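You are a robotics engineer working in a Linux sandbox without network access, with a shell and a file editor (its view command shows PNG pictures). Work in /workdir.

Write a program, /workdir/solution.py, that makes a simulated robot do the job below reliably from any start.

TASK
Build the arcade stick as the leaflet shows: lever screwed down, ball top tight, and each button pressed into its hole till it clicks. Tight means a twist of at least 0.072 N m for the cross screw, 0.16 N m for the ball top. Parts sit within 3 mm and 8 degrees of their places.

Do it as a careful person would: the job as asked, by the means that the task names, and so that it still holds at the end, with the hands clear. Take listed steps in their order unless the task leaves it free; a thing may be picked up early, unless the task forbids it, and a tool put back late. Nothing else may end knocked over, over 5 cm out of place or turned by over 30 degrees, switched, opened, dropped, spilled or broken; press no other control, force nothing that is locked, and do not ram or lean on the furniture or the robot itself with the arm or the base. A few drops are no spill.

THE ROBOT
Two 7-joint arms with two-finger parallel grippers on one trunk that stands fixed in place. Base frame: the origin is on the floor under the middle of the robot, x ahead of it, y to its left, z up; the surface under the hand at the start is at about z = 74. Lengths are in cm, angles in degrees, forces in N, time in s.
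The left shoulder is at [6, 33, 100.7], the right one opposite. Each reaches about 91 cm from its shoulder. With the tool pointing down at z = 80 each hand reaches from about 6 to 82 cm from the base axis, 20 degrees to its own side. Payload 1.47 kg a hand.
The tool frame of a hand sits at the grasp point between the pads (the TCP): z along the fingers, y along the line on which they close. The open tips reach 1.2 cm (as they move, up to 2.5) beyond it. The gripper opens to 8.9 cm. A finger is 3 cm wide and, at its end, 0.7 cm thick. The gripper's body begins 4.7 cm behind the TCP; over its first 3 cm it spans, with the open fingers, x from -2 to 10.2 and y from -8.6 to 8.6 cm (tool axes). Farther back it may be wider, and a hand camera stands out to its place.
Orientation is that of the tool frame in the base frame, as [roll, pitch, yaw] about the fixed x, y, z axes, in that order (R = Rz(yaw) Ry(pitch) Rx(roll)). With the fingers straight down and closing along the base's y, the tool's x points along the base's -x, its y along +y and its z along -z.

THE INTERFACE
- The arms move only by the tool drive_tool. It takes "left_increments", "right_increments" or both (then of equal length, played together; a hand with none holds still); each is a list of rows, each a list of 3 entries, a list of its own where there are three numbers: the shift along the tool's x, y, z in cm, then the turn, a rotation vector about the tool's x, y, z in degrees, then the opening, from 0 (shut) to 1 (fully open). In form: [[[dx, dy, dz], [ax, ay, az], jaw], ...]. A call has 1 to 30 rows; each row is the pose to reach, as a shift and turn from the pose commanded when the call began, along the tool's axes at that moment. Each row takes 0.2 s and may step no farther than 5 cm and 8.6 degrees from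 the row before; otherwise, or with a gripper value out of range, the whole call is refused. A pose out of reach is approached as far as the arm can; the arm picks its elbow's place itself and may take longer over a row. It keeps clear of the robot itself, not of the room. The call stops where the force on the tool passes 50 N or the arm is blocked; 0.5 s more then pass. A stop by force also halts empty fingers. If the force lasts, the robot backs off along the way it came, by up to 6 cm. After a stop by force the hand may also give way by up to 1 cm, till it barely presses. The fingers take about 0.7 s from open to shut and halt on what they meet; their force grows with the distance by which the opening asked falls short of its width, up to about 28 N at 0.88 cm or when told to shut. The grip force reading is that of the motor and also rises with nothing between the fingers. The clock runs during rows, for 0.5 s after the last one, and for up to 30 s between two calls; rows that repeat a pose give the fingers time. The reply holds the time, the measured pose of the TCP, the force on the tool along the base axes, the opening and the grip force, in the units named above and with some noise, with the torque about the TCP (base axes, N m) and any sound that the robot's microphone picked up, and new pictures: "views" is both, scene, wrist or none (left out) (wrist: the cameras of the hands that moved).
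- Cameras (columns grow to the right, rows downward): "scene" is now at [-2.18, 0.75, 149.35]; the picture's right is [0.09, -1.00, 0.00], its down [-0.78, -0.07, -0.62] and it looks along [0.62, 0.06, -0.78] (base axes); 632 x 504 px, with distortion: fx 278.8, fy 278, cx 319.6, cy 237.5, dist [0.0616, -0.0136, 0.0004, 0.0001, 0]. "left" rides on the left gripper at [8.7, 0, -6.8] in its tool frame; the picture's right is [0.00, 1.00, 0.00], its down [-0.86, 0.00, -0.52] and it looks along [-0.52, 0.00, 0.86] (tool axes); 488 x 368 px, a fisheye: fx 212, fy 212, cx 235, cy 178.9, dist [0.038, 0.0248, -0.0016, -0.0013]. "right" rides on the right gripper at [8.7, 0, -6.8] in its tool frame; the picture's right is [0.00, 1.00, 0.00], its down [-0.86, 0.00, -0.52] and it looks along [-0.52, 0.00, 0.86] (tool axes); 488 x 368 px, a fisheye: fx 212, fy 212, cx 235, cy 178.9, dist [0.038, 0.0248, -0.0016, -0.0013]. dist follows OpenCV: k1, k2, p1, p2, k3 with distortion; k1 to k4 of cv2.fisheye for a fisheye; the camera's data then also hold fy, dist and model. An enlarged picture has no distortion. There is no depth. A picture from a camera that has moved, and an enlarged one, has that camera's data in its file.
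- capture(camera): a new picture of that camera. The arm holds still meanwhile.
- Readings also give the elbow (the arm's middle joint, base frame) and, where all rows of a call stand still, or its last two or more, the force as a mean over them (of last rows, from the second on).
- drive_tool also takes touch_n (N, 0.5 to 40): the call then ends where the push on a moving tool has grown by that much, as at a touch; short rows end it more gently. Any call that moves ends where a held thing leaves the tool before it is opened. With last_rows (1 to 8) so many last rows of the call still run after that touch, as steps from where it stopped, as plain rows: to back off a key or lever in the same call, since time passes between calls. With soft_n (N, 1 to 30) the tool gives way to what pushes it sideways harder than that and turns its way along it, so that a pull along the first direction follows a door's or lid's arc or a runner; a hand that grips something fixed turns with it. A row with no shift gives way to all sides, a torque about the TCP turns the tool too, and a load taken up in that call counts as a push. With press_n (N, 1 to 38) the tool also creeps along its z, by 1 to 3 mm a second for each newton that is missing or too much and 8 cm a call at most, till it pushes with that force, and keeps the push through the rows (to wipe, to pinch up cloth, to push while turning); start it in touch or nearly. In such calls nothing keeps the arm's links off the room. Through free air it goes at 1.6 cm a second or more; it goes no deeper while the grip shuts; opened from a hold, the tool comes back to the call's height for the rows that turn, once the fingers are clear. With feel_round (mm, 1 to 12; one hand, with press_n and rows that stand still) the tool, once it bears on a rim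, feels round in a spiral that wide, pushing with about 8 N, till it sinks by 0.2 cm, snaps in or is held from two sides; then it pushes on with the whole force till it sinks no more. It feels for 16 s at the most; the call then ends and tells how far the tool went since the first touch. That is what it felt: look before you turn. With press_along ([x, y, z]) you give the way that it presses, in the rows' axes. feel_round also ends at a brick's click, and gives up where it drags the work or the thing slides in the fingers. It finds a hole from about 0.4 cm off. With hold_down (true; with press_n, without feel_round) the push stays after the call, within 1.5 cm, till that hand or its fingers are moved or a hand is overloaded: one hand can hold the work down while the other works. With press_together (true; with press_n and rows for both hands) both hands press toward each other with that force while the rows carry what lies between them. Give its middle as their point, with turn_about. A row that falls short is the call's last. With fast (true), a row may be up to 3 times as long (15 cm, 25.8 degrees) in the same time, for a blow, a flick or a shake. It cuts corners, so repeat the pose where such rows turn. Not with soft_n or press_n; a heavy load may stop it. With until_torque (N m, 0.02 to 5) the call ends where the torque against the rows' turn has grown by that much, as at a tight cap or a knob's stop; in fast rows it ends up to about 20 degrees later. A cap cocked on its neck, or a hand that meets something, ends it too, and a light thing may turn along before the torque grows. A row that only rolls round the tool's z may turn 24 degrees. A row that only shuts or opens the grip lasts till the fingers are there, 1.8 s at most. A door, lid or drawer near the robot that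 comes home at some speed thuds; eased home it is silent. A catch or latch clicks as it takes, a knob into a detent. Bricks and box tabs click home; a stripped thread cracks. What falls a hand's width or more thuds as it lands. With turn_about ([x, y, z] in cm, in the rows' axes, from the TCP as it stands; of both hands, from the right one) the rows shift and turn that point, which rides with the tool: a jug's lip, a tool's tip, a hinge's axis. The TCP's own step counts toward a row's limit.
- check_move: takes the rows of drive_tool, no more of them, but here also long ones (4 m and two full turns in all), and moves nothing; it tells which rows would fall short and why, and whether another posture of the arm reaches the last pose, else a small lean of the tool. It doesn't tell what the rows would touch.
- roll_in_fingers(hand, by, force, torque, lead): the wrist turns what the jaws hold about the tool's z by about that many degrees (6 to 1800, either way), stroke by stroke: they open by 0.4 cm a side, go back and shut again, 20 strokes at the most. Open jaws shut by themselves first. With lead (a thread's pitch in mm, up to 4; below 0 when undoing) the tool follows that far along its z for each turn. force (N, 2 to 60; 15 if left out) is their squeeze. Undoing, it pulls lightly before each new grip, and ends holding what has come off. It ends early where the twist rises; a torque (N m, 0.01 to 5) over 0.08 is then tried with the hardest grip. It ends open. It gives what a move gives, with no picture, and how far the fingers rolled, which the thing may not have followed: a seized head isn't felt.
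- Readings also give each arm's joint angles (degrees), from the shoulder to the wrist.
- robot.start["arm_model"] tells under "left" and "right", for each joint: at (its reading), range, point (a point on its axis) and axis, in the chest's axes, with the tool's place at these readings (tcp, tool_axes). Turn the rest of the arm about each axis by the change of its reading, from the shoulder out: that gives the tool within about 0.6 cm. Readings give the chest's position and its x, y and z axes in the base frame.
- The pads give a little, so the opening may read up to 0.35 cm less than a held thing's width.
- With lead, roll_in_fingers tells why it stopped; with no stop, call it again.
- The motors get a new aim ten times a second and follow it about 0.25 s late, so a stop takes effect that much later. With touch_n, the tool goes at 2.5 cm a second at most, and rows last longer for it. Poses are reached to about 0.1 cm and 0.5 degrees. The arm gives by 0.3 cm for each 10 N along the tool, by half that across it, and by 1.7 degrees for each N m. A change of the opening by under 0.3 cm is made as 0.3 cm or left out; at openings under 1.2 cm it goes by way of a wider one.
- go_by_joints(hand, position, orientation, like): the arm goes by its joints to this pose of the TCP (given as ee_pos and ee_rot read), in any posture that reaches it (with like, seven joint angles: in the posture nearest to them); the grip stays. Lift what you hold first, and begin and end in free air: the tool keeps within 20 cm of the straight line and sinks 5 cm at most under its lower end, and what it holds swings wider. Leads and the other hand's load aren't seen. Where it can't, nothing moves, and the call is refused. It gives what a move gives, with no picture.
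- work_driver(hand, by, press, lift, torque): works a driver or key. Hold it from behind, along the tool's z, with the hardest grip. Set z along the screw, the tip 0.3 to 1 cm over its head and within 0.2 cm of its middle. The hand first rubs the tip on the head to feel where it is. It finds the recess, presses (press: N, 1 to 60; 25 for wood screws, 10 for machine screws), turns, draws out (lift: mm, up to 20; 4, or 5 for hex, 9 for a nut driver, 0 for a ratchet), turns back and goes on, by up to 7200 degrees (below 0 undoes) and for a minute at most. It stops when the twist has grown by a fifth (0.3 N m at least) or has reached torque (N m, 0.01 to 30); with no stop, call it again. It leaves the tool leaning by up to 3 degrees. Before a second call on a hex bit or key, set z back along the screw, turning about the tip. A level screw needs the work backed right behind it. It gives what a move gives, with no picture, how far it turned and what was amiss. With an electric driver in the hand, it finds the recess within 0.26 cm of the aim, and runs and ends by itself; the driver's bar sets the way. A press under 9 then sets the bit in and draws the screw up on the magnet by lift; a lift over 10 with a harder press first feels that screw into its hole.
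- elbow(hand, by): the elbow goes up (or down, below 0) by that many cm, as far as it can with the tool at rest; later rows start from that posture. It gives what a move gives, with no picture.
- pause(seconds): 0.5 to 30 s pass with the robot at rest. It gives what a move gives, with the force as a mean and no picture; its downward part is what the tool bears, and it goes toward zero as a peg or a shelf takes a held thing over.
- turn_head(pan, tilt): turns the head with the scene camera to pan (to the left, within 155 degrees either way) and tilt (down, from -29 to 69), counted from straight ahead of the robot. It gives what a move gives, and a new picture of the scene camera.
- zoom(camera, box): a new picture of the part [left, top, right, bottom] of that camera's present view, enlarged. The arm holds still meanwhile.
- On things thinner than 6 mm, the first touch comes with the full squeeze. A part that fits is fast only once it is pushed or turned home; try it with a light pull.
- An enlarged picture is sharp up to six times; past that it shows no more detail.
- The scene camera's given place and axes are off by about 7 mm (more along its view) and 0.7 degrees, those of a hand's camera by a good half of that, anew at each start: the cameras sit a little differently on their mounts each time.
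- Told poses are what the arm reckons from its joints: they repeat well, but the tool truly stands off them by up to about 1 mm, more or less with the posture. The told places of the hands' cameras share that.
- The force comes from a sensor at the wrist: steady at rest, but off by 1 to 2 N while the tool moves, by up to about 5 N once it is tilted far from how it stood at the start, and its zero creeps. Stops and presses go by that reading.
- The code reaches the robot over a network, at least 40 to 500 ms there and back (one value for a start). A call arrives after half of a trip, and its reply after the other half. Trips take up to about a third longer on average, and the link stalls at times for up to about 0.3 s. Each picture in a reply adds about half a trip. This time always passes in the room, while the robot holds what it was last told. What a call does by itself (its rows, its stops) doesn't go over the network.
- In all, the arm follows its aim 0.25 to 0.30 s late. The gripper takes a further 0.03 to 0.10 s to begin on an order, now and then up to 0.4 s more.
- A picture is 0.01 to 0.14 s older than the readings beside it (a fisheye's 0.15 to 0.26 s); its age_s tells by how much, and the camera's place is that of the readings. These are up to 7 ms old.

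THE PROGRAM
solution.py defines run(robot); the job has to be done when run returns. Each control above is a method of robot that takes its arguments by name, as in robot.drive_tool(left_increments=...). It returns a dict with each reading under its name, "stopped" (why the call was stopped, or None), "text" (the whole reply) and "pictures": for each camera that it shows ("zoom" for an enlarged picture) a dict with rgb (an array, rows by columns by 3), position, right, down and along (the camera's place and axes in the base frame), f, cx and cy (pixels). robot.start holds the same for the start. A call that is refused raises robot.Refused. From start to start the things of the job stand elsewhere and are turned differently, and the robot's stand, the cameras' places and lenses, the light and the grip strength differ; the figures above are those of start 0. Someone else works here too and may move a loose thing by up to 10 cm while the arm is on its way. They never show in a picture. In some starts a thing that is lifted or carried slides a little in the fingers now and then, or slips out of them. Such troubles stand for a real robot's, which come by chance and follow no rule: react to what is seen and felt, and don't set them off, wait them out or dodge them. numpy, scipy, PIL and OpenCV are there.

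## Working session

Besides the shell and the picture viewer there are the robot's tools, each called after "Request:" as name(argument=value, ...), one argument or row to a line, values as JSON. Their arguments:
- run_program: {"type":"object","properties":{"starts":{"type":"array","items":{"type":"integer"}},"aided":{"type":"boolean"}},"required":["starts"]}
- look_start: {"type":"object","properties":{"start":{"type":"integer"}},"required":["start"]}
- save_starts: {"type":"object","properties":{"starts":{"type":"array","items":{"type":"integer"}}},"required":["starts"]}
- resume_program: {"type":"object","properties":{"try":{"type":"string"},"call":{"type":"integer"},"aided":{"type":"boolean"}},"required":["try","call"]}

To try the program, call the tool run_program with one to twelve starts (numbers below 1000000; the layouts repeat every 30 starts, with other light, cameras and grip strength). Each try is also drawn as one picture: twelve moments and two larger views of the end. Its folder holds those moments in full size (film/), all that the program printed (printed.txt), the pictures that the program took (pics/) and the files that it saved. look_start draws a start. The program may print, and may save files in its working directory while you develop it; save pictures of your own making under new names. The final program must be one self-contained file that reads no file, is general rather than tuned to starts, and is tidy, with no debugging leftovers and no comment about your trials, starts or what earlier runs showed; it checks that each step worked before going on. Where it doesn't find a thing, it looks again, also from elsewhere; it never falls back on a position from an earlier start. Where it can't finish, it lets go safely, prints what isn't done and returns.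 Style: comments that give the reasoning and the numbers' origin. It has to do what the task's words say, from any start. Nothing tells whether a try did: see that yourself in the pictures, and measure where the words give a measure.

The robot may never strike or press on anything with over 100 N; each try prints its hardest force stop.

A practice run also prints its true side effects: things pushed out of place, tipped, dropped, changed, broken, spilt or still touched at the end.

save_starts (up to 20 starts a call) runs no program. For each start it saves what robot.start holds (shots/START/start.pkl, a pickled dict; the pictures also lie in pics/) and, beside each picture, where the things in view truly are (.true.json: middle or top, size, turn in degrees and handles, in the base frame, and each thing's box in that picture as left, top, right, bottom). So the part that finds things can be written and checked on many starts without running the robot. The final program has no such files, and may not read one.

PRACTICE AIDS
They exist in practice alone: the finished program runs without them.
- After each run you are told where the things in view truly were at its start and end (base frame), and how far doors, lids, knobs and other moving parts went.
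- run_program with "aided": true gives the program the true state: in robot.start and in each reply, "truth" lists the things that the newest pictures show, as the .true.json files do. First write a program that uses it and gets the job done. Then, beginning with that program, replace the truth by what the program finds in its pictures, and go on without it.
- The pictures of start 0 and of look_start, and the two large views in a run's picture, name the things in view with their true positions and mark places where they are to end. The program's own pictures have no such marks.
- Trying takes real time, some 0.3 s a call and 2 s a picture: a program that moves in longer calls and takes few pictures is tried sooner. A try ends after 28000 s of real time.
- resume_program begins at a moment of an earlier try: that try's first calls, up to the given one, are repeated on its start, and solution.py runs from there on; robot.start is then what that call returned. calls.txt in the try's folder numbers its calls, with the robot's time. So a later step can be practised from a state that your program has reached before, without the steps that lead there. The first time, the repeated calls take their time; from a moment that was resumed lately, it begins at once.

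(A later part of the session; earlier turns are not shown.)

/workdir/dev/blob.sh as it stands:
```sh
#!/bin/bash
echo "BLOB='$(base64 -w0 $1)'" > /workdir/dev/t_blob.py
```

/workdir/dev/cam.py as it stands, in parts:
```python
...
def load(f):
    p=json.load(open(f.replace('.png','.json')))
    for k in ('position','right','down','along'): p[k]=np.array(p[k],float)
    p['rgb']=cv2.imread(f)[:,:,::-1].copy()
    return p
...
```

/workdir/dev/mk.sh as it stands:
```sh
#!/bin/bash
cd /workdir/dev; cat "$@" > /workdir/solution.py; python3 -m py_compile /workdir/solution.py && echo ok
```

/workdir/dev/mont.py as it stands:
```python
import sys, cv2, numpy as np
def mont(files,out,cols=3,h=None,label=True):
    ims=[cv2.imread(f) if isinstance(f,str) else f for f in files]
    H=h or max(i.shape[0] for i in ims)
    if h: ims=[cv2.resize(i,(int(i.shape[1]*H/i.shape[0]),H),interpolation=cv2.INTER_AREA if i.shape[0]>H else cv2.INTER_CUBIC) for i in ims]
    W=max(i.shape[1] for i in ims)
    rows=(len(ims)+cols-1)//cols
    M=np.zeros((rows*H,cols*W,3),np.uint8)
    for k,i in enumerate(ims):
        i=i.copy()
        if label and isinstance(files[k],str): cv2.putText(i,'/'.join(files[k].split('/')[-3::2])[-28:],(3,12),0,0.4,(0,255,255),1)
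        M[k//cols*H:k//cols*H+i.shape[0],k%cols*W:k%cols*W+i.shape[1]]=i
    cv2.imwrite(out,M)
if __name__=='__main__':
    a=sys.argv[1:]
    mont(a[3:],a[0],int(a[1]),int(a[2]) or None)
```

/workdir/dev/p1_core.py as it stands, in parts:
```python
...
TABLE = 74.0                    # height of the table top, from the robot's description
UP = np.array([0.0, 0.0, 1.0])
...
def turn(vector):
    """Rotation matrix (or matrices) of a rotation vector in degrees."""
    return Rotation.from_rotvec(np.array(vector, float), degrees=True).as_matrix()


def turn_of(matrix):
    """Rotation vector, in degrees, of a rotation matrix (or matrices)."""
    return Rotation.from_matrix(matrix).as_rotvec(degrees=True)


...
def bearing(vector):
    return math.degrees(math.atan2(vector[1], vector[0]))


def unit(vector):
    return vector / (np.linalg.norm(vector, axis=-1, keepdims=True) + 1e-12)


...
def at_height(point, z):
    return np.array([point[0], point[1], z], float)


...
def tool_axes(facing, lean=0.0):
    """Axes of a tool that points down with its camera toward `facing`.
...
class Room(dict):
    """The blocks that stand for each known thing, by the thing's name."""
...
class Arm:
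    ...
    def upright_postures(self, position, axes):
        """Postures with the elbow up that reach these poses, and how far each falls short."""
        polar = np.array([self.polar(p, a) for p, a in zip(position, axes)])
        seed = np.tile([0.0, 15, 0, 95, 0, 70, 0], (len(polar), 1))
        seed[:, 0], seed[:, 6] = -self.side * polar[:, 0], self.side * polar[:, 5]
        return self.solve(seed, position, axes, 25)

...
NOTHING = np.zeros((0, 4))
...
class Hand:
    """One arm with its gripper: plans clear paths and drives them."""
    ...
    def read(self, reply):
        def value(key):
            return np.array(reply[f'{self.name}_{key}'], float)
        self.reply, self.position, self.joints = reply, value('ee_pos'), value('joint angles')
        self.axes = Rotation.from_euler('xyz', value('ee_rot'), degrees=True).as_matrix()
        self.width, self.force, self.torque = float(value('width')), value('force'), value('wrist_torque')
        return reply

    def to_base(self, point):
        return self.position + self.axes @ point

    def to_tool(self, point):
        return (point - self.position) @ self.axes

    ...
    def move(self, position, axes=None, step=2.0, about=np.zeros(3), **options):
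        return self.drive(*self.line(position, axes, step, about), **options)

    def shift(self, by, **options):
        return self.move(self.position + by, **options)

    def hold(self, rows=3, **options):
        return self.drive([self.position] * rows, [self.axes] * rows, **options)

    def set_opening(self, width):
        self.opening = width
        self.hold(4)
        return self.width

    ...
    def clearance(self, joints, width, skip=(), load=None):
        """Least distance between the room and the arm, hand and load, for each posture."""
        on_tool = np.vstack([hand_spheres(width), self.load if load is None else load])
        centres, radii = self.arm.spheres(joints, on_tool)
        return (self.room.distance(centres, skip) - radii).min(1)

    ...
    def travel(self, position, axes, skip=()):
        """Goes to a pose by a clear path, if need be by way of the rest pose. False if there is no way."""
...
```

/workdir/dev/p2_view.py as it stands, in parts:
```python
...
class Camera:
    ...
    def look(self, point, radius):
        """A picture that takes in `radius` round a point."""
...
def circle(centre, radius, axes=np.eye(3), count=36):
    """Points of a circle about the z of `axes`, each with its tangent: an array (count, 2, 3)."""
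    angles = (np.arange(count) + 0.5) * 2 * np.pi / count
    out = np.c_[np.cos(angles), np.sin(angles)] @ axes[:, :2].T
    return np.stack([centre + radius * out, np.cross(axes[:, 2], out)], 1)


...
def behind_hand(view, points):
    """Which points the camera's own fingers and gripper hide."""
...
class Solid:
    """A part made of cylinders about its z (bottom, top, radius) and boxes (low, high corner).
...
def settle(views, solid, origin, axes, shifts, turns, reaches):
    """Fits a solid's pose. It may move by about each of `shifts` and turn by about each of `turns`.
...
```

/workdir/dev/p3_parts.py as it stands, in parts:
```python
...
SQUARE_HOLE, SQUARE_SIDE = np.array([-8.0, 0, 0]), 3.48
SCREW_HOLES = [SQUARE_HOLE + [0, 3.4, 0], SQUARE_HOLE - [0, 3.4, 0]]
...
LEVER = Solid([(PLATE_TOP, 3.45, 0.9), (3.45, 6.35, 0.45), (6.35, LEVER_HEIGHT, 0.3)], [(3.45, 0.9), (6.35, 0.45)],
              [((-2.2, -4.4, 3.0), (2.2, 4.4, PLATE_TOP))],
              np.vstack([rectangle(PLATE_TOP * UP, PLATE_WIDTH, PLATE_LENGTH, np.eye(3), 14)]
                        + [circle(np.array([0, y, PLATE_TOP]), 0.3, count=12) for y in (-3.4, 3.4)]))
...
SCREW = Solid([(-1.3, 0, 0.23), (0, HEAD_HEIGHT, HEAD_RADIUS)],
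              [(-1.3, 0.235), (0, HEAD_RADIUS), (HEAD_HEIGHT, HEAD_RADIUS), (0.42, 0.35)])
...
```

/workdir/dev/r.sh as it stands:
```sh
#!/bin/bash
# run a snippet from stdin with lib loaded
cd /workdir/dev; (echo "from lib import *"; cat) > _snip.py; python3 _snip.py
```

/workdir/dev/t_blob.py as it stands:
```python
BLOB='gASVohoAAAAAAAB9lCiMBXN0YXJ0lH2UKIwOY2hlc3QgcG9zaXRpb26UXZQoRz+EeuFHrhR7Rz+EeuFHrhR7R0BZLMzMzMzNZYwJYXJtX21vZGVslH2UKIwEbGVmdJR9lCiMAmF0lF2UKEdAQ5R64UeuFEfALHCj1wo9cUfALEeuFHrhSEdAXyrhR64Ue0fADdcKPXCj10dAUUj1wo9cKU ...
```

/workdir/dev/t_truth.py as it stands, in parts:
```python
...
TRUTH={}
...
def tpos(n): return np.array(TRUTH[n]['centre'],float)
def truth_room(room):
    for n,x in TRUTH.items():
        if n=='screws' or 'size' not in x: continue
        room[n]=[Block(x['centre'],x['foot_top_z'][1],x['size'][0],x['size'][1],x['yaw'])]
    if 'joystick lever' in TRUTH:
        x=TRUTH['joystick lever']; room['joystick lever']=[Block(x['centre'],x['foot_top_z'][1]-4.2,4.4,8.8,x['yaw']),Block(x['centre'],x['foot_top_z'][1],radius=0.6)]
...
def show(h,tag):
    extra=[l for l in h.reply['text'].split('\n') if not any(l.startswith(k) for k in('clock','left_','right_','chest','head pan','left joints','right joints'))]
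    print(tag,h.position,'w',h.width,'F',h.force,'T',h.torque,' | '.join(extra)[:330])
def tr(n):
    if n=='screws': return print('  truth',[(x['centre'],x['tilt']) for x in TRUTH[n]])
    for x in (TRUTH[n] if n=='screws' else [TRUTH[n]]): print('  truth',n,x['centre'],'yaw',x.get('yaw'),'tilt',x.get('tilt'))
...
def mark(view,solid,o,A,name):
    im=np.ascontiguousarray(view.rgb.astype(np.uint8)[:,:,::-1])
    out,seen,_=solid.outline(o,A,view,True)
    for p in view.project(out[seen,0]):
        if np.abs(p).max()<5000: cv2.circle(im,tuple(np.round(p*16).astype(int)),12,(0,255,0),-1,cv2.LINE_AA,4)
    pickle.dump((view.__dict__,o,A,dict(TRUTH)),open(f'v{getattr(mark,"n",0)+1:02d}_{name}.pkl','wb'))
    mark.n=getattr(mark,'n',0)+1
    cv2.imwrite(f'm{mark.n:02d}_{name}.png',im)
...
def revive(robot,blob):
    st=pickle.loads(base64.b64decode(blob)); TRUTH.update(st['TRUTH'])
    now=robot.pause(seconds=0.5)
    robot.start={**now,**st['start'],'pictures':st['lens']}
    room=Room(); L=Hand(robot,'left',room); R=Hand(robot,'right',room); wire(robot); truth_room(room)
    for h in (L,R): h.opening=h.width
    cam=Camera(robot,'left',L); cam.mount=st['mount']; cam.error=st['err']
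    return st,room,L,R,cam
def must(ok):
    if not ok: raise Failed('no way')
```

Request:
resume_program(
  try="016_start1",
  call=106,
  aided=true,
)

```text
start 1: the program ran to its end; ended at 187 s after 23 calls; force stops 0; side effects: stick tools power is still touched; picture: runs/017_start1/film.png
truly, at the start (base frame, cm): arcade stick case middle [48.1, 11.7, 76.6], turned -100.0 degrees; joystick lever middle [69.7, 12.2, 77.7], turned 155.0 degrees; dust washer middle [77.9, 33.6, 76.9], turned -77.0 degrees; ball top middle [75.6, 46.8, 75.7], turned -118.0 degrees; pink push button middle [70.0, 0.9, 75.6], turned 74.0 degrees; white push button middle [79.2, -12.1, 75.6], turned -159.0 degrees; green push button middle [58.8, -30.3, 75.6], turned 168.0 degrees; blue push button middle [61.9, -14.4, 75.6], turned 21.0 degrees; red push button middle [49.6, -23.2, 75.6], turned 162.0 degrees; grey push button middle [73.4, -4.5, 75.6], turned 170.0 degrees; orange push button middle [78.6, 13.1, 75.6], turned -114.0 degrees; yellow push button middle [69.3, -19.6, 75.6], turned 121.0 degrees; electric cross screwdriver middle [46.0, 41.4, 89.9], turned -122.0 degrees; way bar (green end pushed in: it drives in; red: o middle [45.6, 41.7, 84.8], slid to 0.5 (shut -0.5, open 0.5); electric cross screwdriver shaft middle [46.1, 41.4, 79.5], turned to -0.0 degrees (shut 0.0, open 360.0); tool block middle [46.1, 41.4, 77.5], turned -122.0 degrees
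truly, at the end (base frame, cm): arcade stick case middle [48.1, 11.7, 76.6], turned -100.0 degrees; joystick lever middle [49.5, 19.7, 79.9], turned 80.0 degrees; dust washer middle [77.9, 33.6, 76.9], turned -77.0 degrees; cross screw middle [62.9, 0.7, 74.3], turned 170.0 degrees; cross screw middle [52.9, 19.1, 79.5], turned -175.0 degrees; ball top middle [75.6, 46.8, 75.7], turned -118.0 degrees; pink push button middle [70.0, 0.9, 75.6], turned 74.0 degrees; white push button middle [79.2, -12.1, 75.6], turned -159.0 degrees; green push button middle [58.8, -30.3, 75.6], turned 168.0 degrees; blue push button middle [61.9, -14.4, 75.6], turned 21.0 degrees; red push button middle [49.6, -23.2, 75.6], turned 162.0 degrees; grey push button middle [73.4, -4.5, 75.6], turned 170.0 degrees; orange push button middle [78.6, 13.1, 75.6], turned -114.0 degrees; yellow push button middle [69.3, -19.6, 75.6], turned 121.0 degrees; electric cross screwdriver middle [53.0, 19.0, 96.5], turned -122.0 degrees; way bar (green end pushed in: it drives in; red: o middle [52.6, 19.3, 91.4], slid to 0.5 (shut -0.5, open 0.5)
truly, parts that move: way bar (green end pushed in: it drives in; red: o slides from -5 (shut) to 5 (open) mm: 5 at the start, 5 to 5 on the way, 5 at the end; electric cross screwdriver shaft turns from 0 (shut) to 360 (open) degrees: -0 at the start, -0 to -0 on the way, 0 at the end
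[45.96 41.41 74.64] -121.87569097826832 0.7638888888888888
down [45.97 41.38 94.22] w 6.2 F [ 0.2 -0.3 -0.1] T [ 0.05  0.06 -0.01] 
grip [45.96 41.38 94.21] w 4.2 F [ 0.4 -0.3  0.2] T [ 0.05  0.09 -0.01] 
[-0.02 -0.02 19.57]
up [ 45.91  41.42 102.78] w 4.2 F [ 0.4 -0.3 -3.3] T [ 0.07  0.08 -0.01] 
  truth electric cross screwdriver shaft [46.0, 41.4, 88.0] yaw None tilt None
{'name': 'electric cross screwdriver shaft', 'centre': [46.0, 41.4, 88.0], 'moves': 'turns', 'axis': [-0.01, 0.0, 1.0], 'pivot': [46.0, 41.4, 83.1], 'now': 0.0, 'shut_open': [0.0, 360.0]} [45.9  41.46 83.17]
{'name': 'electric cross screwdriver shaft', 'centre': [53.0, 19.0, 86.1], 'moves': 'turns', 'axis': [-0.01, 0.0, 1.0], 'pivot': [53.1, 19.0, 81.2], 'now': 0.0, 'shut_open': [0.0, 360.0]} [52.92 19.05 81.23]
  truth [([62.9, 0.7, 74.3], 80), ([52.9, 19.1, 79.5], 0)]
```

```bash
cd /workdir; python3 dev/mont.py /tmp/a.png 3 480 runs/017_start1/m0*.png; tail -1 runs/017_start1/calls.txt
```

```text
129 186.5 s zoom
```

View /tmp/a.png

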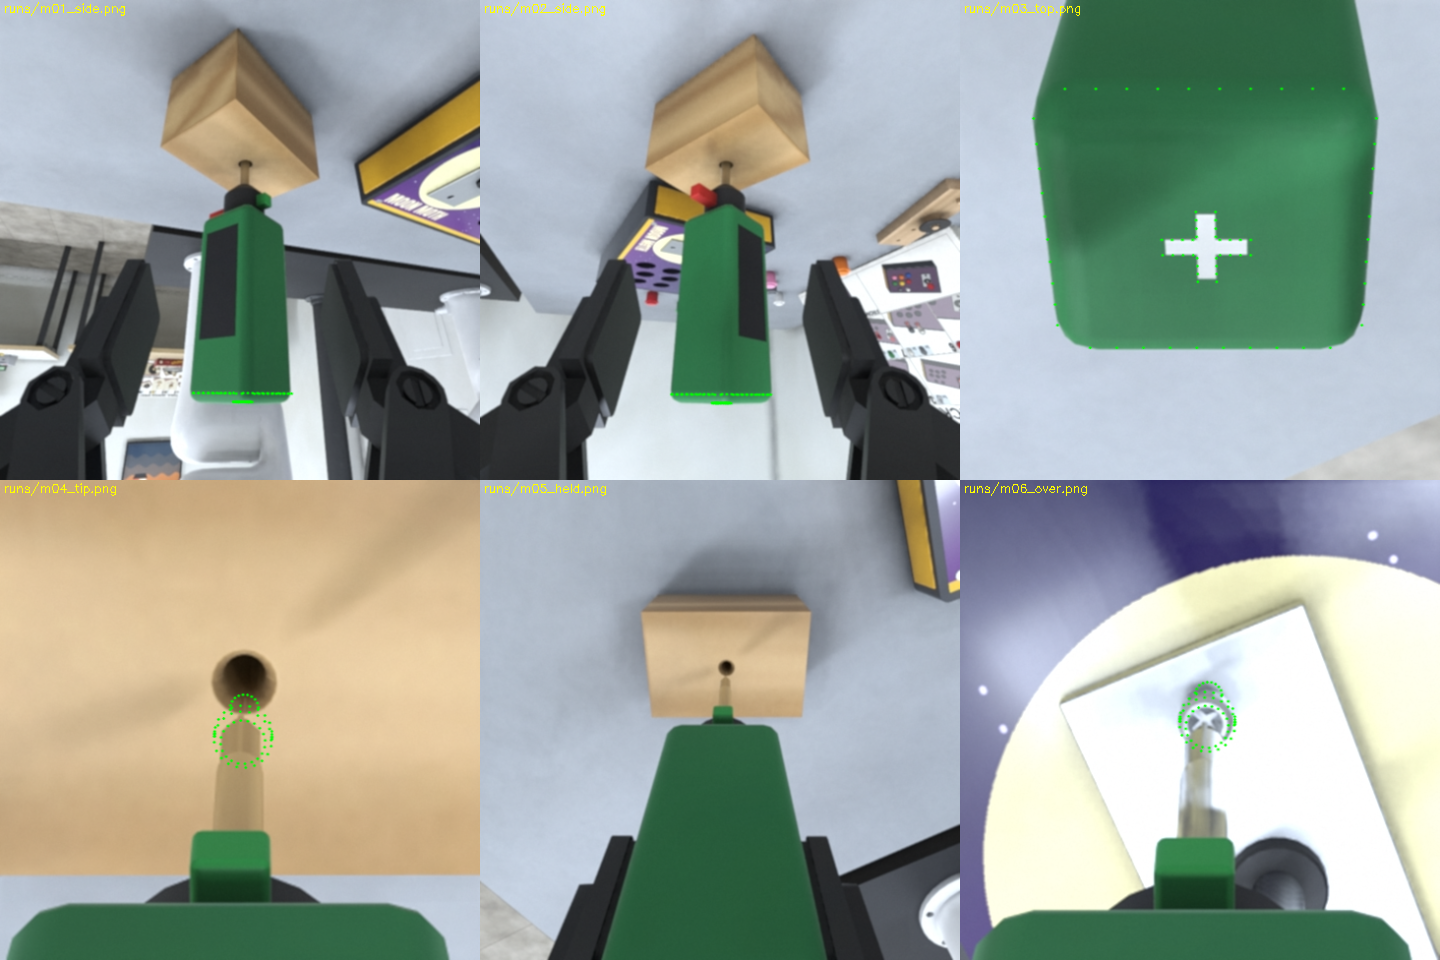

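```bash
cd /workdir/dev; ./blob.sh ../runs/017_start1/state.pkl; cat > t5.py <<'E'
def run(robot):
    st,room,L,R,cam=revive(robot,BLOB); C,CA=st['C'],st['CA']; L.opening=0; tip=st['tip']
    H=C+CA@SCREW_HOLES[0]
    r=L.read(robot.work_driver(hand='left',by=7200,press=12,lift=4)); print(r['text']); print([k for k in r]); print(L.to_base(tip))
    L.shift(2*UP); v=cam.look(H+.5*UP,2); mark(v,SCREW,H+.25*UP,np.eye(3),'over'); print(TRUTH['electric cross screwdriver shaft'],L.to_base(tip)); print(TRUTH['screws'])
E
./mk.sh p1_core.py p2_view.py p3_parts.py t_truth.py t_blob.py t5.py
```

```text
ok
```

Request:
resume_program(
  try="017_start1",
  call=129,
  aided=true,
)

```text
start 1: the program ran to its end; ended at 217 s after 5 calls; force stops 0; side effects: stick tools power is still touched; picture: runs/018_start1/film.png
truly, at the start (base frame, cm): arcade stick case middle [48.1, 11.7, 76.6], turned -100.0 degrees; joystick lever middle [69.7, 12.2, 77.7], turned 155.0 degrees; dust washer middle [77.9, 33.6, 76.9], turned -77.0 degrees; ball top middle [75.6, 46.8, 75.7], turned -118.0 degrees; pink push button middle [70.0, 0.9, 75.6], turned 74.0 degrees; white push button middle [79.2, -12.1, 75.6], turned -159.0 degrees; green push button middle [58.8, -30.3, 75.6], turned 168.0 degrees; blue push button middle [61.9, -14.4, 75.6], turned 21.0 degrees; red push button middle [49.6, -23.2, 75.6], turned 162.0 degrees; grey push button middle [73.4, -4.5, 75.6], turned 170.0 degrees; orange push button middle [78.6, 13.1, 75.6], turned -114.0 degrees; yellow push button middle [69.3, -19.6, 75.6], turned 121.0 degrees; electric cross screwdriver middle [46.0, 41.4, 89.9], turned -122.0 degrees; way bar (green end pushed in: it drives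 in; red: o middle [45.6, 41.7, 84.8], slid to 0.5 (shut -0.5, open 0.5); electric cross screwdriver shaft middle [46.1, 41.4, 79.5], turned to -0.0 degrees (shut 0.0, open 360.0); tool block middle [46.1, 41.4, 77.5], turned -122.0 degrees
truly, at the end (base frame, cm): arcade stick case middle [48.1, 11.7, 76.6], turned -100.0 degrees; joystick lever middle [49.6, 19.7, 79.9], turned 80.0 degrees; dust washer middle [77.9, 33.6, 76.9], turned -77.0 degrees; cross screw middle [62.9, 0.7, 74.3], turned 170.0 degrees; cross screw middle [52.9, 19.1, 79.0], turned 67.0 degrees; ball top middle [75.6, 46.8, 75.7], turned -118.0 degrees; pink push button middle [70.0, 0.9, 75.6], turned 74.0 degrees; white push button middle [79.2, -12.1, 75.6], turned -159.0 degrees; green push button middle [58.8, -30.3, 75.6], turned 168.0 degrees; blue push button middle [61.9, -14.4, 75.6], turned 21.0 degrees; red push button middle [49.6, -23.2, 75.6], turned 162.0 degrees; grey push button middle [73.4, -4.5, 75.6], turned 170.0 degrees; orange push button middle [78.6, 13.1, 75.6], turned -114.0 degrees; yellow push button middle [69.3, -19.6, 75.6], turned 121.0 degrees; electric cross screwdriver middle [52.9, 19.1, 97.0], turned -121.0 degrees; way bar (green end pushed in: it drives in; red: o middle [52.5, 19.4, 91.9], slid to 0.5 (shut -0.5, open 0.5)
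truly, parts that move: way bar (green end pushed in: it drives in; red: o slides from -5 (shut) to 5 (open) mm: 5 at the start, 5 to 5 on the way, 5 at the end; electric cross screwdriver shaft turns from 0 (shut) to 360 (open) degrees: -0 at the start, -0 to -0 on the way, -0 at the end
clock: 214.9
left_ee_pos: [52.97, 19.12, 99.19]
left_ee_rot: [179.9, 0.4, -30.8]
left_force: [0.4, -0.4, -5.5]
left_wrist_torque: [0.05, 0.0, 0.04]
left_width: 4.2
left_finger_force: 27.9
left_joint angles: [8.5, 3.3, 8.2, 108.9, -0.5, 68.3, -14.0]
left_elbow: [12.71, 31.21, 129.7]
right_ee_pos: [28.04, -46.76, 107.96]
right_ee_rot: [-179.9, -0.1, -32.2]
right_force: [0.1, -0.2, 0.2]
right_wrist_torque: [0.03, 0.02, -0.01]
right_width: 8.88
right_finger_force: 0.1
right_joint angles: [-33.0, -42.9, 0.6, 134.4, 0.5, 88.4, -0.4]
right_elbow: [-7.49, -24.19, 125.7]
chest position: [0.02, 0.01, 100.7]
chest axes: [[1.0, 0.0, -0.0001], [0.0, 1.0, 0.0], [0.0001, 0.0, 1.0]]
head pan, tilt: [2.3, 51.7]
heard: click
turned: 0.0
stopped: the twist has grown
['stopped', 'text', 'clock', 'left_ee_pos', 'left_ee_rot', 'left_force', 'left_wrist_torque', 'left_width', 'left_finger_force', 'left_joint angles', 'left_elbow', 'right_ee_pos', 'right_ee_rot', 'right_force', 'right_wrist_torque', 'right_width', 'right_finger_force', 'right_joint angles', 'right_elbow', 'chest position', 'chest axes', 'head pan, tilt', 'heard', 'turned', 'truth', 'pictures']
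[52.83 19.19 79.63]
{'name': 'electric cross screwdriver shaft', 'centre': [46.1, 41.4, 79.5], 'moves': 'turns', 'axis': [-0.01, 0.0, 1.0], 'pivot': [46.1, 41.4, 74.6], 'now': -0.0, 'shut_open': [0.0, 360.0]} [52.73 19.17 81.7 ]
[{'name': 'cross screw', 'centre': [62.9, 0.7, 74.3], 'size': [0.9, 0.9, 1.8], 'yaw': 170.0, 'tilt': 80, 'foot_top_z': [73.6, 75.1]}, {'name': 'cross screw', 'centre': [52.9, 19.1, 79.0], 'size': [0.9, 0.9, 1.8], 'yaw': 67.0, 'tilt': 0, 'foot_top_z': [78.1, 79.9]}]
```

```bash
cd /workdir/dev; tail -6 ../runs/018_start1/calls.txt; cat >> p3_parts.py <<'E'


# The washer's frame lies in the middle of its upper face; on its peg that is 3 above the table.
WASHER_RADIUS, WASHER_TOP = 1.9, TABLE + 3.0
WASHER = Solid(lines=circle(np.zeros(3), WASHER_RADIUS, count=48), rising=1)
E
cat > t5.py <<'E'
def run(robot):
    st,room,L,R,cam=revive(robot,BLOB); C,CA=st['C'],st['CA']; L.opening=0; tip=st['tip']
    H=C+CA@SCREW_HOLES[0]; show(L,'now'); T=L.axes
    for n in (6,10,13,13,16):
        L.hold(6,press_n=n); show(L,f'press{n} {L.to_base(tip)}')
    L.hold(3,press_n=6); show(L,'6')
    for k in range(4):
        L.move(L.position,L.axes@turn([0,0,3]),press_n=6); show(L,'twist')
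    L.shift(3*UP); show(L,'free'); v=cam.look(H+.5*UP,2); print(TRUTH['screws'])
    d=TRUTH['tool block']; P=np.array([45.96,41.41,74.64]); T=tool_axes(-31.9)
    room.pop('electric cross screwdriver'); L.load=np.array([[*(tip-[0,0,z]),r] for z,r in ((.3,.4),(2,.6),(4,.8),(6,1),(10,3),(14,3))])
    must(L.travel(P+8.5*UP-T@tip,T)); L.move(P+7*UP-T@tip,T); L.move(P-.3*UP-T@tip,T,step=.4,touch_n=6); show(L,f'back {L.to_base(tip)}')
    L.set_opening(6.2); L.load=NOTHING; L.shift(7*UP); cam.look(P+15*UP,10); tr('electric cross screwdriver'); truth_room(room)
    # washer
    P=at_height(tpos('dust washer'),WASHER_TOP); L.set_opening(5); out=bearing(P-L.arm.shoulder); T=tool_axes(out,10)
    G=np.array([0,0,2.48-.45]); must(L.travel(P+4*UP-T@G,T)); v=cam.look(P,2.6)
    P,_,q=settle([v],WASHER,P,np.eye(3),np.diag([.3,.3,.03]),[],(.4,.2,.1,.05)); mark(v,WASHER,P,np.eye(3),'washer'); print(P,q)
    L.move(P+4*UP-T@G,T); L.move(P-T@G,T,touch_n=5); L.set_opening(0); show(L,'grip'); o=L.to_tool(P); OA=L.axes.T
    L.shift(2*UP,step=.5); v=cam.look(L.to_base(o),2.6); tr('dust washer')
    P,A,q=settle([v],WASHER,L.to_base(o),L.axes@OA,np.diag([.15,.15,.05]),[10*L.axes[:,1]],(.3,.2,.1,.05)); mark(v,WASHER,P,A,'washer'); print(L.to_tool(P)-o,turn_of(A),q); o=L.to_tool(P)
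    room.pop('dust washer'); L.load=np.array([[*o,2.0]])
    S=C+CA@SQUARE_HOLE+[-.08,-.02,0]; T=tool_axes(-10,10); must(L.travel(S+7*UP-T@o,T)); L.move(S+5*UP-T@o,T); v=cam.look(S+4.5*UP,2.6); mark(v,LEVER,S-3*UP,CA,'over')
    L.move(S+.5*UP-T@o,T,step=.4,touch_n=3); show(L,f'down {L.to_base(o)-S}'); v=cam.look(L.to_base(o),2.6); mark(v,LEVER,S-3*UP,CA,'down'); tr('dust washer')
    L.set_opening(5); L.load=NOTHING; L.shift(6*UP); v=cam.look(S+UP,5); mark(v,LEVER,S-3*UP,CA,'done'); tr('dust washer')
    pickle.dump({**st,'TRUTH':TRUTH},open('state.pkl','wb'))
E
./mk.sh p1_core.py p2_view.py p3_parts.py t_truth.py t_blob.py t5.py
```

```text
129 186.5 s zoom
130 187.7 s pause
131 214.9 s work_driver
132 215.8 s drive_tool
133 217.1 s pause
134 217.2 s zoom
ok
```

Request:
resume_program(
  try="018_start1",
  call=131,
  aided=true,
)

```text
start 1: the program crashed; ended at 250 s after 23 calls; force stops 0; side effects: none; picture: runs/019_start1/film.png
truly, at the start (base frame, cm): arcade stick case middle [48.1, 11.7, 76.6], turned -100.0 degrees; joystick lever middle [69.7, 12.2, 77.7], turned 155.0 degrees; dust washer middle [77.9, 33.6, 76.9], turned -77.0 degrees; ball top middle [75.6, 46.8, 75.7], turned -118.0 degrees; pink push button middle [70.0, 0.9, 75.6], turned 74.0 degrees; white push button middle [79.2, -12.1, 75.6], turned -159.0 degrees; green push button middle [58.8, -30.3, 75.6], turned 168.0 degrees; blue push button middle [61.9, -14.4, 75.6], turned 21.0 degrees; red push button middle [49.6, -23.2, 75.6], turned 162.0 degrees; grey push button middle [73.4, -4.5, 75.6], turned 170.0 degrees; orange push button middle [78.6, 13.1, 75.6], turned -114.0 degrees; yellow push button middle [69.3, -19.6, 75.6], turned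 121.0 degrees; electric cross screwdriver middle [46.0, 41.4, 89.9], turned -122.0 degrees; way bar (green end pushed in: it drives in; red: o middle [45.6, 41.7, 84.8], slid to 0.5 (shut -0.5, open 0.5); electric cross screwdriver shaft middle [46.1, 41.4, 79.5], turned to -0.0 degrees (shut 0.0, open 360.0); tool block middle [46.1, 41.4, 77.5], turned -122.0 degrees
truly, at the end (base frame, cm): arcade stick case middle [48.1, 11.8, 76.6], turned -100.0 degrees; joystick lever middle [49.6, 19.8, 79.9], turned 80.0 degrees; dust washer middle [77.9, 33.6, 76.9], turned -77.0 degrees; cross screw middle [62.9, 0.7, 74.3], turned 170.0 degrees; ball top middle [75.6, 46.8, 75.7], turned -118.0 degrees; pink push button middle [70.0, 0.9, 75.6], turned 74.0 degrees; white push button middle [79.2, -12.1, 75.6], turned -159.0 degrees; green push button middle [58.8, -30.3, 75.6], turned 168.0 degrees; blue push button middle [61.9, -14.4, 75.6], turned 21.0 degrees; red push button middle [49.6, -23.2, 75.6], turned 162.0 degrees; grey push button middle [73.4, -4.5, 75.6], turned 170.0 degrees; orange push button middle [78.6, 13.1, 75.6], turned -114.0 degrees; yellow push button middle [69.3, -19.6, 75.6], turned 121.0 degrees; electric cross screwdriver middle [45.9, 41.4, 89.9], turned -122.0 degrees; way bar (green end pushed in: it drives in; red: o middle [45.6, 41.6, 84.8], slid to 0.5 (shut -0.5, open 0.5); electric cross screwdriver shaft middle [46.1, 41.3, 79.5], turned to -2342.2 degrees (shut 0.0, open 360.0)
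truly, parts that move: way bar (green end pushed in: it drives in; red: o slides from -5 (shut) to 5 (open) mm: 5 at the start, 5 to 5 on the way, 5 at the end; electric cross screwdriver shaft turns from 0 (shut) to 360 (open) degrees: -0 at the start, -2342.3 to -0 on the way, -2342.2 at the end
now [52.96 19.12 99.2 ] w 4.2 F [ 0.3 -0.4 -5.8] T [0.06 0.04 0.04] 
press6 [52.8  19.2  79.63] [52.97 19.11 99.19] w 4.2 F [-0.5  0.2  3.2] T [0.15 0.25 0.18] 
press10 [52.79 19.16 79.64] [53.01 19.09 99.2 ] w 4.2 F [-1.3 -0.1  6.4] T [0.17 0.34 0.34] heard: click
press13 [52.8  19.14 79.64] [53.02 19.07 99.2 ] w 4.2 F [-1.8  0.1  9.5] T [0.17 0.44 0.49] heard: click
press13 [52.83 19.15 79.64] [53.03 19.05 99.2 ] w 4.2 F [-1.7  0.3  9.6] T [0.18 0.43 0.29] 
press16 [52.81 19.16 79.61] [53.04 19.04 99.17] w 4.2 F [-2.3  0.6 12.6] T [0.24 0.52 0.12] 
6 [52.99 19.08 99.18] w 4.2 F [-0.7  0.1  3.5] T [0.14 0.19 0.12] 
twist [52.96 19.08 99.2 ] w 4.2 F [ 0.2 -0.6  2.8] T [0.07 0.12 0.83] 
twist [52.99 19.1  99.2 ] w 4.2 F [-2.  -0.3  3.2] T [0.09 0.02 0.88] 
twist [52.98 19.13 99.2 ] w 4.2 F [ 0.7 -0.6  2.9] T [0.06 0.13 0.87] 
twist [52.91 19.16 99.17] w 4.2 F [ 0.5 -0.6  2.9] T [0.06 0.04 0.89] 
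free [ 52.76  18.86 101.34] w 4.2 F [  1.1  -5.4 -21.3] T [-0.35 -0.34  0.56] 
[{'name': 'cross screw', 'centre': [62.9, 0.7, 74.3], 'size': [0.9, 0.9, 1.8], 'yaw': 170.0, 'tilt': 80, 'foot_top_z': [73.6, 75.1]}, {'name': 'cross screw', 'centre': [52.9, 19.1, 79.0], 'size': [0.9, 0.9, 1.8], 'yaw': 51.0, 'tilt': 0, 'foot_top_z': [78.1, 79.9]}]
back [45.96 41.36 74.64] [45.89 41.41 94.21] w 4.2 F [ 0.2 -0.2 -2.2] T [ 0.11  0.11 -0.01] stopped in row 19 (left hand): the force on the tool changed by as much as was asked; the commanded pose now lies on the row's line, as far along as the tool got
  truth electric cross screwdriver [45.9, 41.4, 89.9] yaw -122.0 tilt 1
Traceback (most recent call last):
  File "solution.py", line 882, in run
    G=np.array([0,0,2.48-.45]); must(L.travel(P+4*UP-T@G,T)); v=cam.look(P,2.6)
                                ~~~~^^^^^^^^^^^^^^^^^^^^^^^^
  File "solution.py", line 865, in must
    if not ok: raise Failed('no way')
               ^^^^^^^^^^^^^^^^^^^^^^
<run_path>.Failed: no way
```

```bash
cd /workdir/dev; tail -2 ../runs/019_start1/calls.txt; cat >> p3_parts.py <<'E'


BALL_RADIUS = 1.74


class Ball:
    """The ball top's outline: that of a sphere about its frame's origin."""

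    @staticmethod
    def outline(origin, axes, view, details=False):
        distance = np.linalg.norm(view.eye - origin)
        toward = (view.eye - origin) / distance
        across = unit(np.cross(view.axes[:, 1], toward))
        outline = circle(origin + toward * BALL_RADIUS ** 2 / distance,
                         BALL_RADIUS * math.sqrt(1 - (BALL_RADIUS / distance) ** 2),
                         np.array([across, np.cross(toward, across), toward]).T, 48)
        return (outline, ~behind_hand(view, outline[:, 0]), 0) if details else outline


# A button's frame lies under its foot. Its flange is 0.19 wider than its body, its cap 0.22 narrower.
FLANGE_BOTTOM, FLANGE_TOP, BUTTON_HEIGHT = 2.45, 2.8, 3.14


def button_solid(radius):
    flange, cap = radius + 0.185, radius - 0.21
    return Solid([(0.25, FLANGE_BOTTOM, radius), (FLANGE_BOTTOM, FLANGE_TOP, flange), (FLANGE_TOP, BUTTON_HEIGHT, cap)],
                 [(0.25, radius), (FLANGE_BOTTOM, flange), (FLANGE_TOP, flange), (BUTTON_HEIGHT, cap)])
E
cat > t5.py <<'E'
def run(robot):
    st,room,L,R,cam=revive(robot,BLOB); C,CA=st['C'],st['CA']
    # washer
    P=at_height(tpos('dust washer'),WASHER_TOP); L.set_opening(5); out=bearing(P-L.arm.shoulder); T=tool_axes(out,20)
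    G=np.array([0,0,2.48-.45]); must(L.travel(P+4*UP-T@G,T)); v=cam.look(P,2.6)
    P,_,q=settle([v],WASHER,P,np.eye(3),np.diag([.3,.3,.03]),[],(.4,.2,.1,.05)); mark(v,WASHER,P,np.eye(3),'washer'); print(P,q)
    L.move(P+4*UP-T@G,T); L.move(P-T@G,T,touch_n=5); show(L,'down'); L.set_opening(0); show(L,'grip'); o=L.to_tool(P); OA=L.axes.T
    L.shift(2*UP,step=.5); v=cam.look(L.to_base(o),2.6); tr('dust washer')
    P,A,q=settle([v],WASHER,L.to_base(o),L.axes@OA,np.diag([.15,.15,.05]),[10*L.axes[:,1]],(.3,.2,.1,.05)); mark(v,WASHER,P,A,'washer'); print(L.to_tool(P)-o,turn_of(A),q); o=L.to_tool(P)
    room.pop('dust washer'); L.load=np.array([[*o,1.0]])
    S=C+CA@SQUARE_HOLE+[-.05,.03,0]; T=tool_axes(-10,20); must(L.travel(S+7*UP-T@o,T)); L.move(S+5*UP-T@o,T); v=cam.look(S+4.5*UP,2.6); mark(v,LEVER,S-3*UP,CA,'over')
    L.move(S+.5*UP-T@o,T,step=.4,touch_n=3); show(L,f'down {L.to_base(o)-S}'); v=cam.look(L.to_base(o),2.6); mark(v,LEVER,S-3*UP,CA,'down'); tr('dust washer')
    L.set_opening(5); L.load=NOTHING; L.shift(6*UP); v=cam.look(S+UP,5); mark(v,LEVER,S-3*UP,CA,'done'); tr('dust washer')
    # ball
    P=at_height(tpos('ball top'),75.72); T=tool_axes(bearing(P-L.arm.shoulder),0); G=np.array([0,0,2.5-1.0]); must(L.travel(P+4*UP-T@G-2*T[:,0],T)); v=cam.look(P,2.4)
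    P,_,q=settle([v],Ball,P,np.eye(3),np.diag([.3,.3,.03]),[],(.4,.2,.1,.05)); mark(v,Ball,P,np.eye(3),'ball'); print(P,q)
    L.move(P+3*UP-T@G,T); L.move(P-T@G,T,touch_n=5); show(L,'down'); L.set_opening(0); show(L,'grip'); o=L.to_tool(P); print(o)
    L.shift(2*UP-2*T[:,0]); v=cam.look(L.to_base(o),2.4); tr('ball top')
    P,_,q=settle([v],Ball,L.to_base(o),np.eye(3),np.diag([.2,.2,.1]),[],(.3,.2,.1,.05)); mark(v,Ball,P,np.eye(3),'ball'); print(L.to_tool(P),q); o=L.to_tool(P)
    room.pop('ball top'); L.load=np.array([[*o,1.8]]); T=tool_axes(-10)
    must(L.travel(S+9*UP-T@o,T)); L.move(S+6.6*UP-T@o,T); L.move(S+4*UP-T@o,T,step=.2,touch_n=3); show(L,f'down {L.to_base(o)-S}'); cam.look(L.to_base(o),2.4); tr('ball top')
    st['o']=o; pickle.dump({**st,'TRUTH':TRUTH},open('state.pkl','wb'))
E
./mk.sh p1_core.py p2_view.py p3_parts.py t_truth.py t_blob.py t5.py
```

```text
153 247.1 s drive_tool
154 249.8 s drive_tool
ok
```

Request:
resume_program(
  try="019_start1",
  call=153,
  aided=true,
)

```text
start 1: the program crashed; ended at 252 s after 3 calls; force stops 0; side effects: none; picture: runs/020_start1/film.png
truly, at the start (base frame, cm): arcade stick case middle [48.1, 11.7, 76.6], turned -100.0 degrees; joystick lever middle [69.7, 12.2, 77.7], turned 155.0 degrees; dust washer middle [77.9, 33.6, 76.9], turned -77.0 degrees; ball top middle [75.6, 46.8, 75.7], turned -118.0 degrees; pink push button middle [70.0, 0.9, 75.6], turned 74.0 degrees; white push button middle [79.2, -12.1, 75.6], turned -159.0 degrees; green push button middle [58.8, -30.3, 75.6], turned 168.0 degrees; blue push button middle [61.9, -14.4, 75.6], turned 21.0 degrees; red push button middle [49.6, -23.2, 75.6], turned 162.0 degrees; grey push button middle [73.4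, -4.5, 75.6], turned 170.0 degrees; orange push button middle [78.6, 13.1, 75.6], turned -114.0 degrees; yellow push button middle [69.3, -19.6, 75.6], turned 121.0 degrees; electric cross screwdriver middle [46.0, 41.4, 89.9], turned -122.0 degrees; way bar (green end pushed in: it drives in; red: o middle [45.6, 41.7, 84.8], slid to 0.5 (shut -0.5, open 0.5); electric cross screwdriver shaft middle [46.1, 41.4, 79.5], turned to -0.0 degrees (shut 0.0, open 360.0); tool block middle [46.1, 41.4, 77.5], turned -122.0 degrees
truly, at the end (base frame, cm): arcade stick case middle [48.1, 11.8, 76.6], turned -100.0 degrees; joystick lever middle [49.6, 19.8, 79.9], turned 80.0 degrees; dust washer middle [77.9, 33.6, 76.9], turned -77.0 degrees; cross screw middle [62.9, 0.7, 74.3], turned 170.0 degrees; ball top middle [75.6, 46.8, 75.7], turned -118.0 degrees; pink push button middle [70.0, 0.9, 75.6], turned 74.0 degrees; white push button middle [79.2, -12.1, 75.6], turned -159.0 degrees; green push button middle [58.8, -30.3, 75.6], turned 168.0 degrees; blue push button middle [61.9, -14.4, 75.6], turned 21.0 degrees; red push button middle [49.6, -23.2, 75.6], turned 162.0 degrees; grey push button middle [73.4, -4.5, 75.6], turned 170.0 degrees; orange push button middle [78.6, 13.1, 75.6], turned -114.0 degrees; yellow push button middle [69.3, -19.6, 75.6], turned 121.0 degrees; electric cross screwdriver middle [45.9, 41.4, 89.9], turned -122.0 degrees; way bar (green end pushed in: it drives in; red: o middle [45.6, 41.6, 84.8], slid to 0.5 (shut -0.5, open 0.5); electric cross screwdriver shaft middle [46.1, 41.3, 79.5], turned to -2342.2 degrees (shut 0.0, open 360.0)
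truly, parts that move: way bar (green end pushed in: it drives in; red: o slides from -5 (shut) to 5 (open) mm: 5 at the start, 5 to 5 on the way, 5 at the end; electric cross screwdriver shaft turns from 0 (shut) to 360 (open) degrees: -0 at the start, -2342.3 to -0 on the way, -2342.2 at the end
Traceback (most recent call last):
  File "solution.py", line 898, in run
    G=np.array([0,0,2.48-.45]); must(L.travel(P+4*UP-T@G,T)); v=cam.look(P,2.6)
                                ~~~~^^^^^^^^^^^^^^^^^^^^^^^^
  File "solution.py", line 892, in must
    if not ok: raise Failed('no way')
               ^^^^^^^^^^^^^^^^^^^^^^
<run_path>.Failed: no way
```

```bash
cd /workdir/dev; ./r.sh <<'E'
exec(open('t_truth.py').read())
st=pickle.load(open('../runs/017_start1/state.pkl','rb')); TRUTH.update(st['TRUTH']); room=Room(); truth_room(room)
print({k:(v['centre'],v.get('size'),v.get('yaw')) for k,v in TRUTH.items() if k in('arcade stick leaflet','screw holder','dust washer')})
s=pickle.load(open('../shots/1/start.pkl','rb'))
class Rb: start=s
L=Hand(Rb,'left',room)
P=at_height(tpos('dust washer'),WASHER_TOP); out=bearing(P-L.arm.shoulder); G=np.array([0,0,2.03])
for f in (0,30,-30,60,-60):
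  for lean in (0,10,20,30,40):
    T=tool_axes(out+f,lean); p=P+4*UP-T@G
    j,sh=L.arm.upright_postures(p[None],T[None]); print(f,lean,j[0].round(),sh.round(2),L.clearance(j,5).round(1),L.clearance(j,5,['arcade stick leaflet']).round(1))
E
```

```text
{'dust washer': ([77.9, 33.6, 76.9], [3.8, 3.8, 0.2], -77.0), 'arcade stick leaflet': ([94.2, 9.7, 87.3], [42.0, 19.3, 26.5], -91.0), 'screw holder': ([78.3, 32.2, 75.6], [16.0, 5.0, 3.3], -77.0)}
0 0 [-0. 69.  0. 32. -0. 79.  0.] [0.] [0.4] [3.4]
0 10 [-0. 50.  0. 68. -0. 52.  0.] [0.] [0.4] [3.2]
0 20 [-0. 43. -0. 85. -0. 32.  0.] [0.] [0.8] [3.]
0 30 [-0. 40. -0. 97. -0. 13.  0.] [0.] [2.2] [2.8]
0 40 [ -0.  40.  -0. 105.  -0.  -5.   0.] [0.] [1.] [1.]
30 0 [-0. 69.  0. 32. -0. 79. 30.] [0.] [2.4] [3.4]
30 10 [ 2. 52. -2. 65. -5. 55. 34.] [0.] [3.2] [3.2]
30 20 [  5.  45.  -5.  80. -12.  38.  42.] [0.] [3.] [3.]
30 30 [ 11.  42. -11.  90. -23.  25.  54.] [0.] [2.8] [2.8]
30 40 [ 21.  43. -23.  97. -38.  13.  73.] [0.] [2.7] [2.7]
-30 0 [ -0.  69.   0.  32.  -0.  79. -30.] [0.] [-3.4] [3.4]
-30 10 [ -3.  52.   2.  65.   5.  55. -34.] [0.] [-1.9] [3.2]
-30 20 [ -6.  45.   5.  80.  12.  38. -42.] [0.] [-0.2] [3.]
-30 30 [-12.  42.  11.  90.  23.  25. -54.] [0.] [1.8] [2.8]
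-30 40 [-22.  43.  23.  97.  38.  13. -73.] [0.] [0.] [0.]
60 0 [-0. 69.  0. 32. -0. 79. 60.] [0.] [0.8] [3.4]
60 10 [ 4. 57. -2. 55. -8. 64. 66.] [0.] [1.4] [3.2]
60 20 [  8.  52.  -5.  65. -17.  55.  75.] [0.] [2.] [3.]
60 30 [ 13.  50.  -9.  72. -28.  50.  85.] [0.] [2.5] [2.8]
60 40 [ 18.  50. -13.  76. -39.  47.  97.] [0.] [2.7] [2.7]
-60 0 [ -0.  69.   0.  32.  -0.  79. -60.] [0.] [-0.1] [3.4]
-60 10 [ -4.  57.   2.  55.   8.  64. -66.] [0.] [0.8] [3.2]
-60 20 [ -9.  52.   5.  65.  17.  55. -75.] [0.] [1.8] [3.]
-60 30 [-14.  50.   9.  72.  28.  50. -85.] [0.] [2.8] [2.8]
-60 40 [-19.  50.  13.  76.  39.  47. -97.] [0.] [2.7] [2.7]
```

View /workdir/runs/020_start1/film.png

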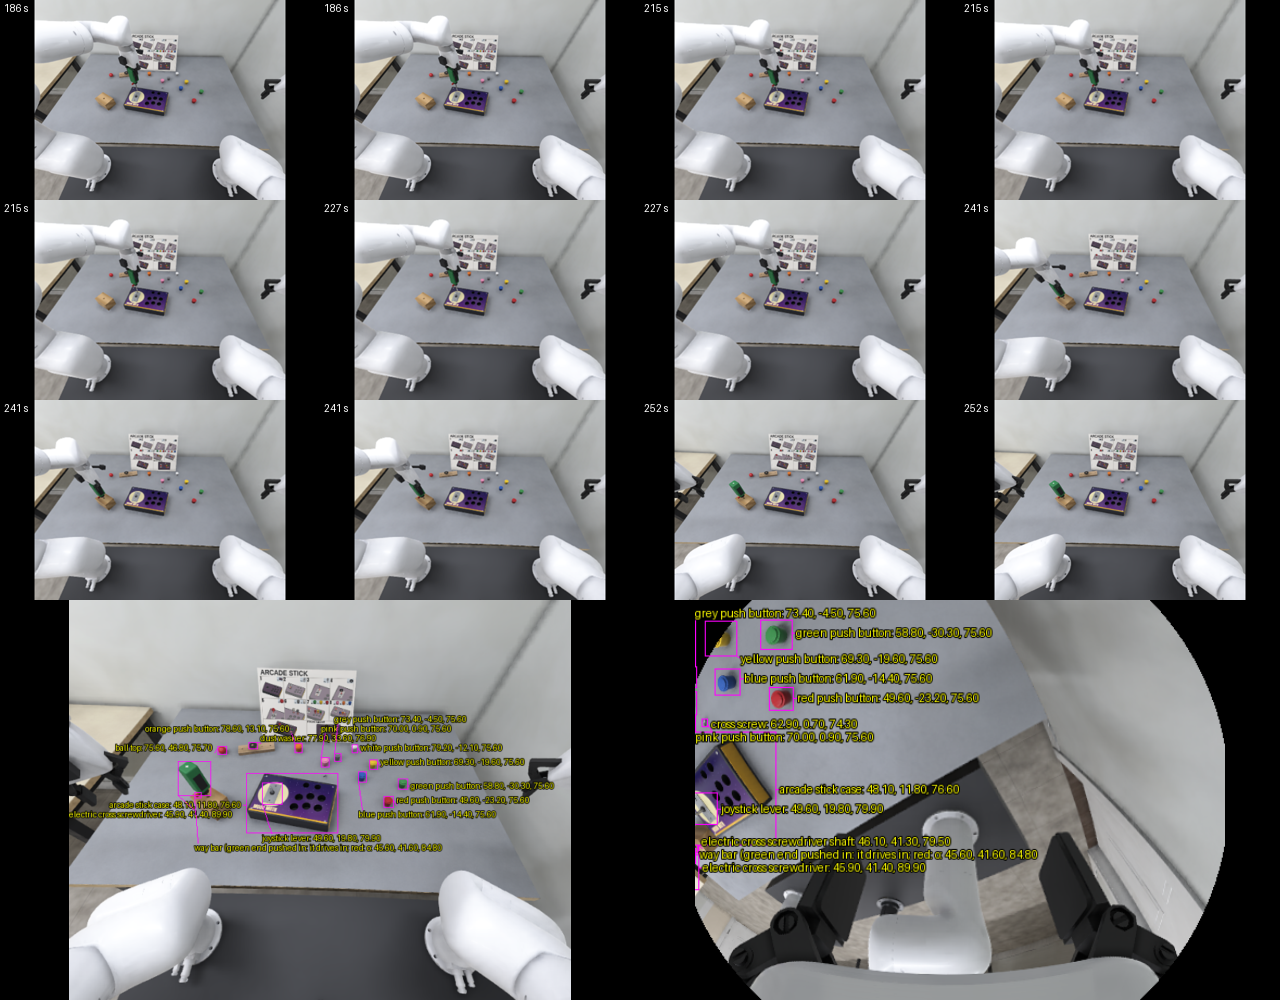

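```bash
cd /workdir/dev; sed -i 's/T=tool_axes(out,20)/T=tool_axes(out+30,20)/' t5.py; ./mk.sh p1_core.py p2_view.py p3_parts.py t_truth.py t_blob.py t5.py
```

```text
ok
```

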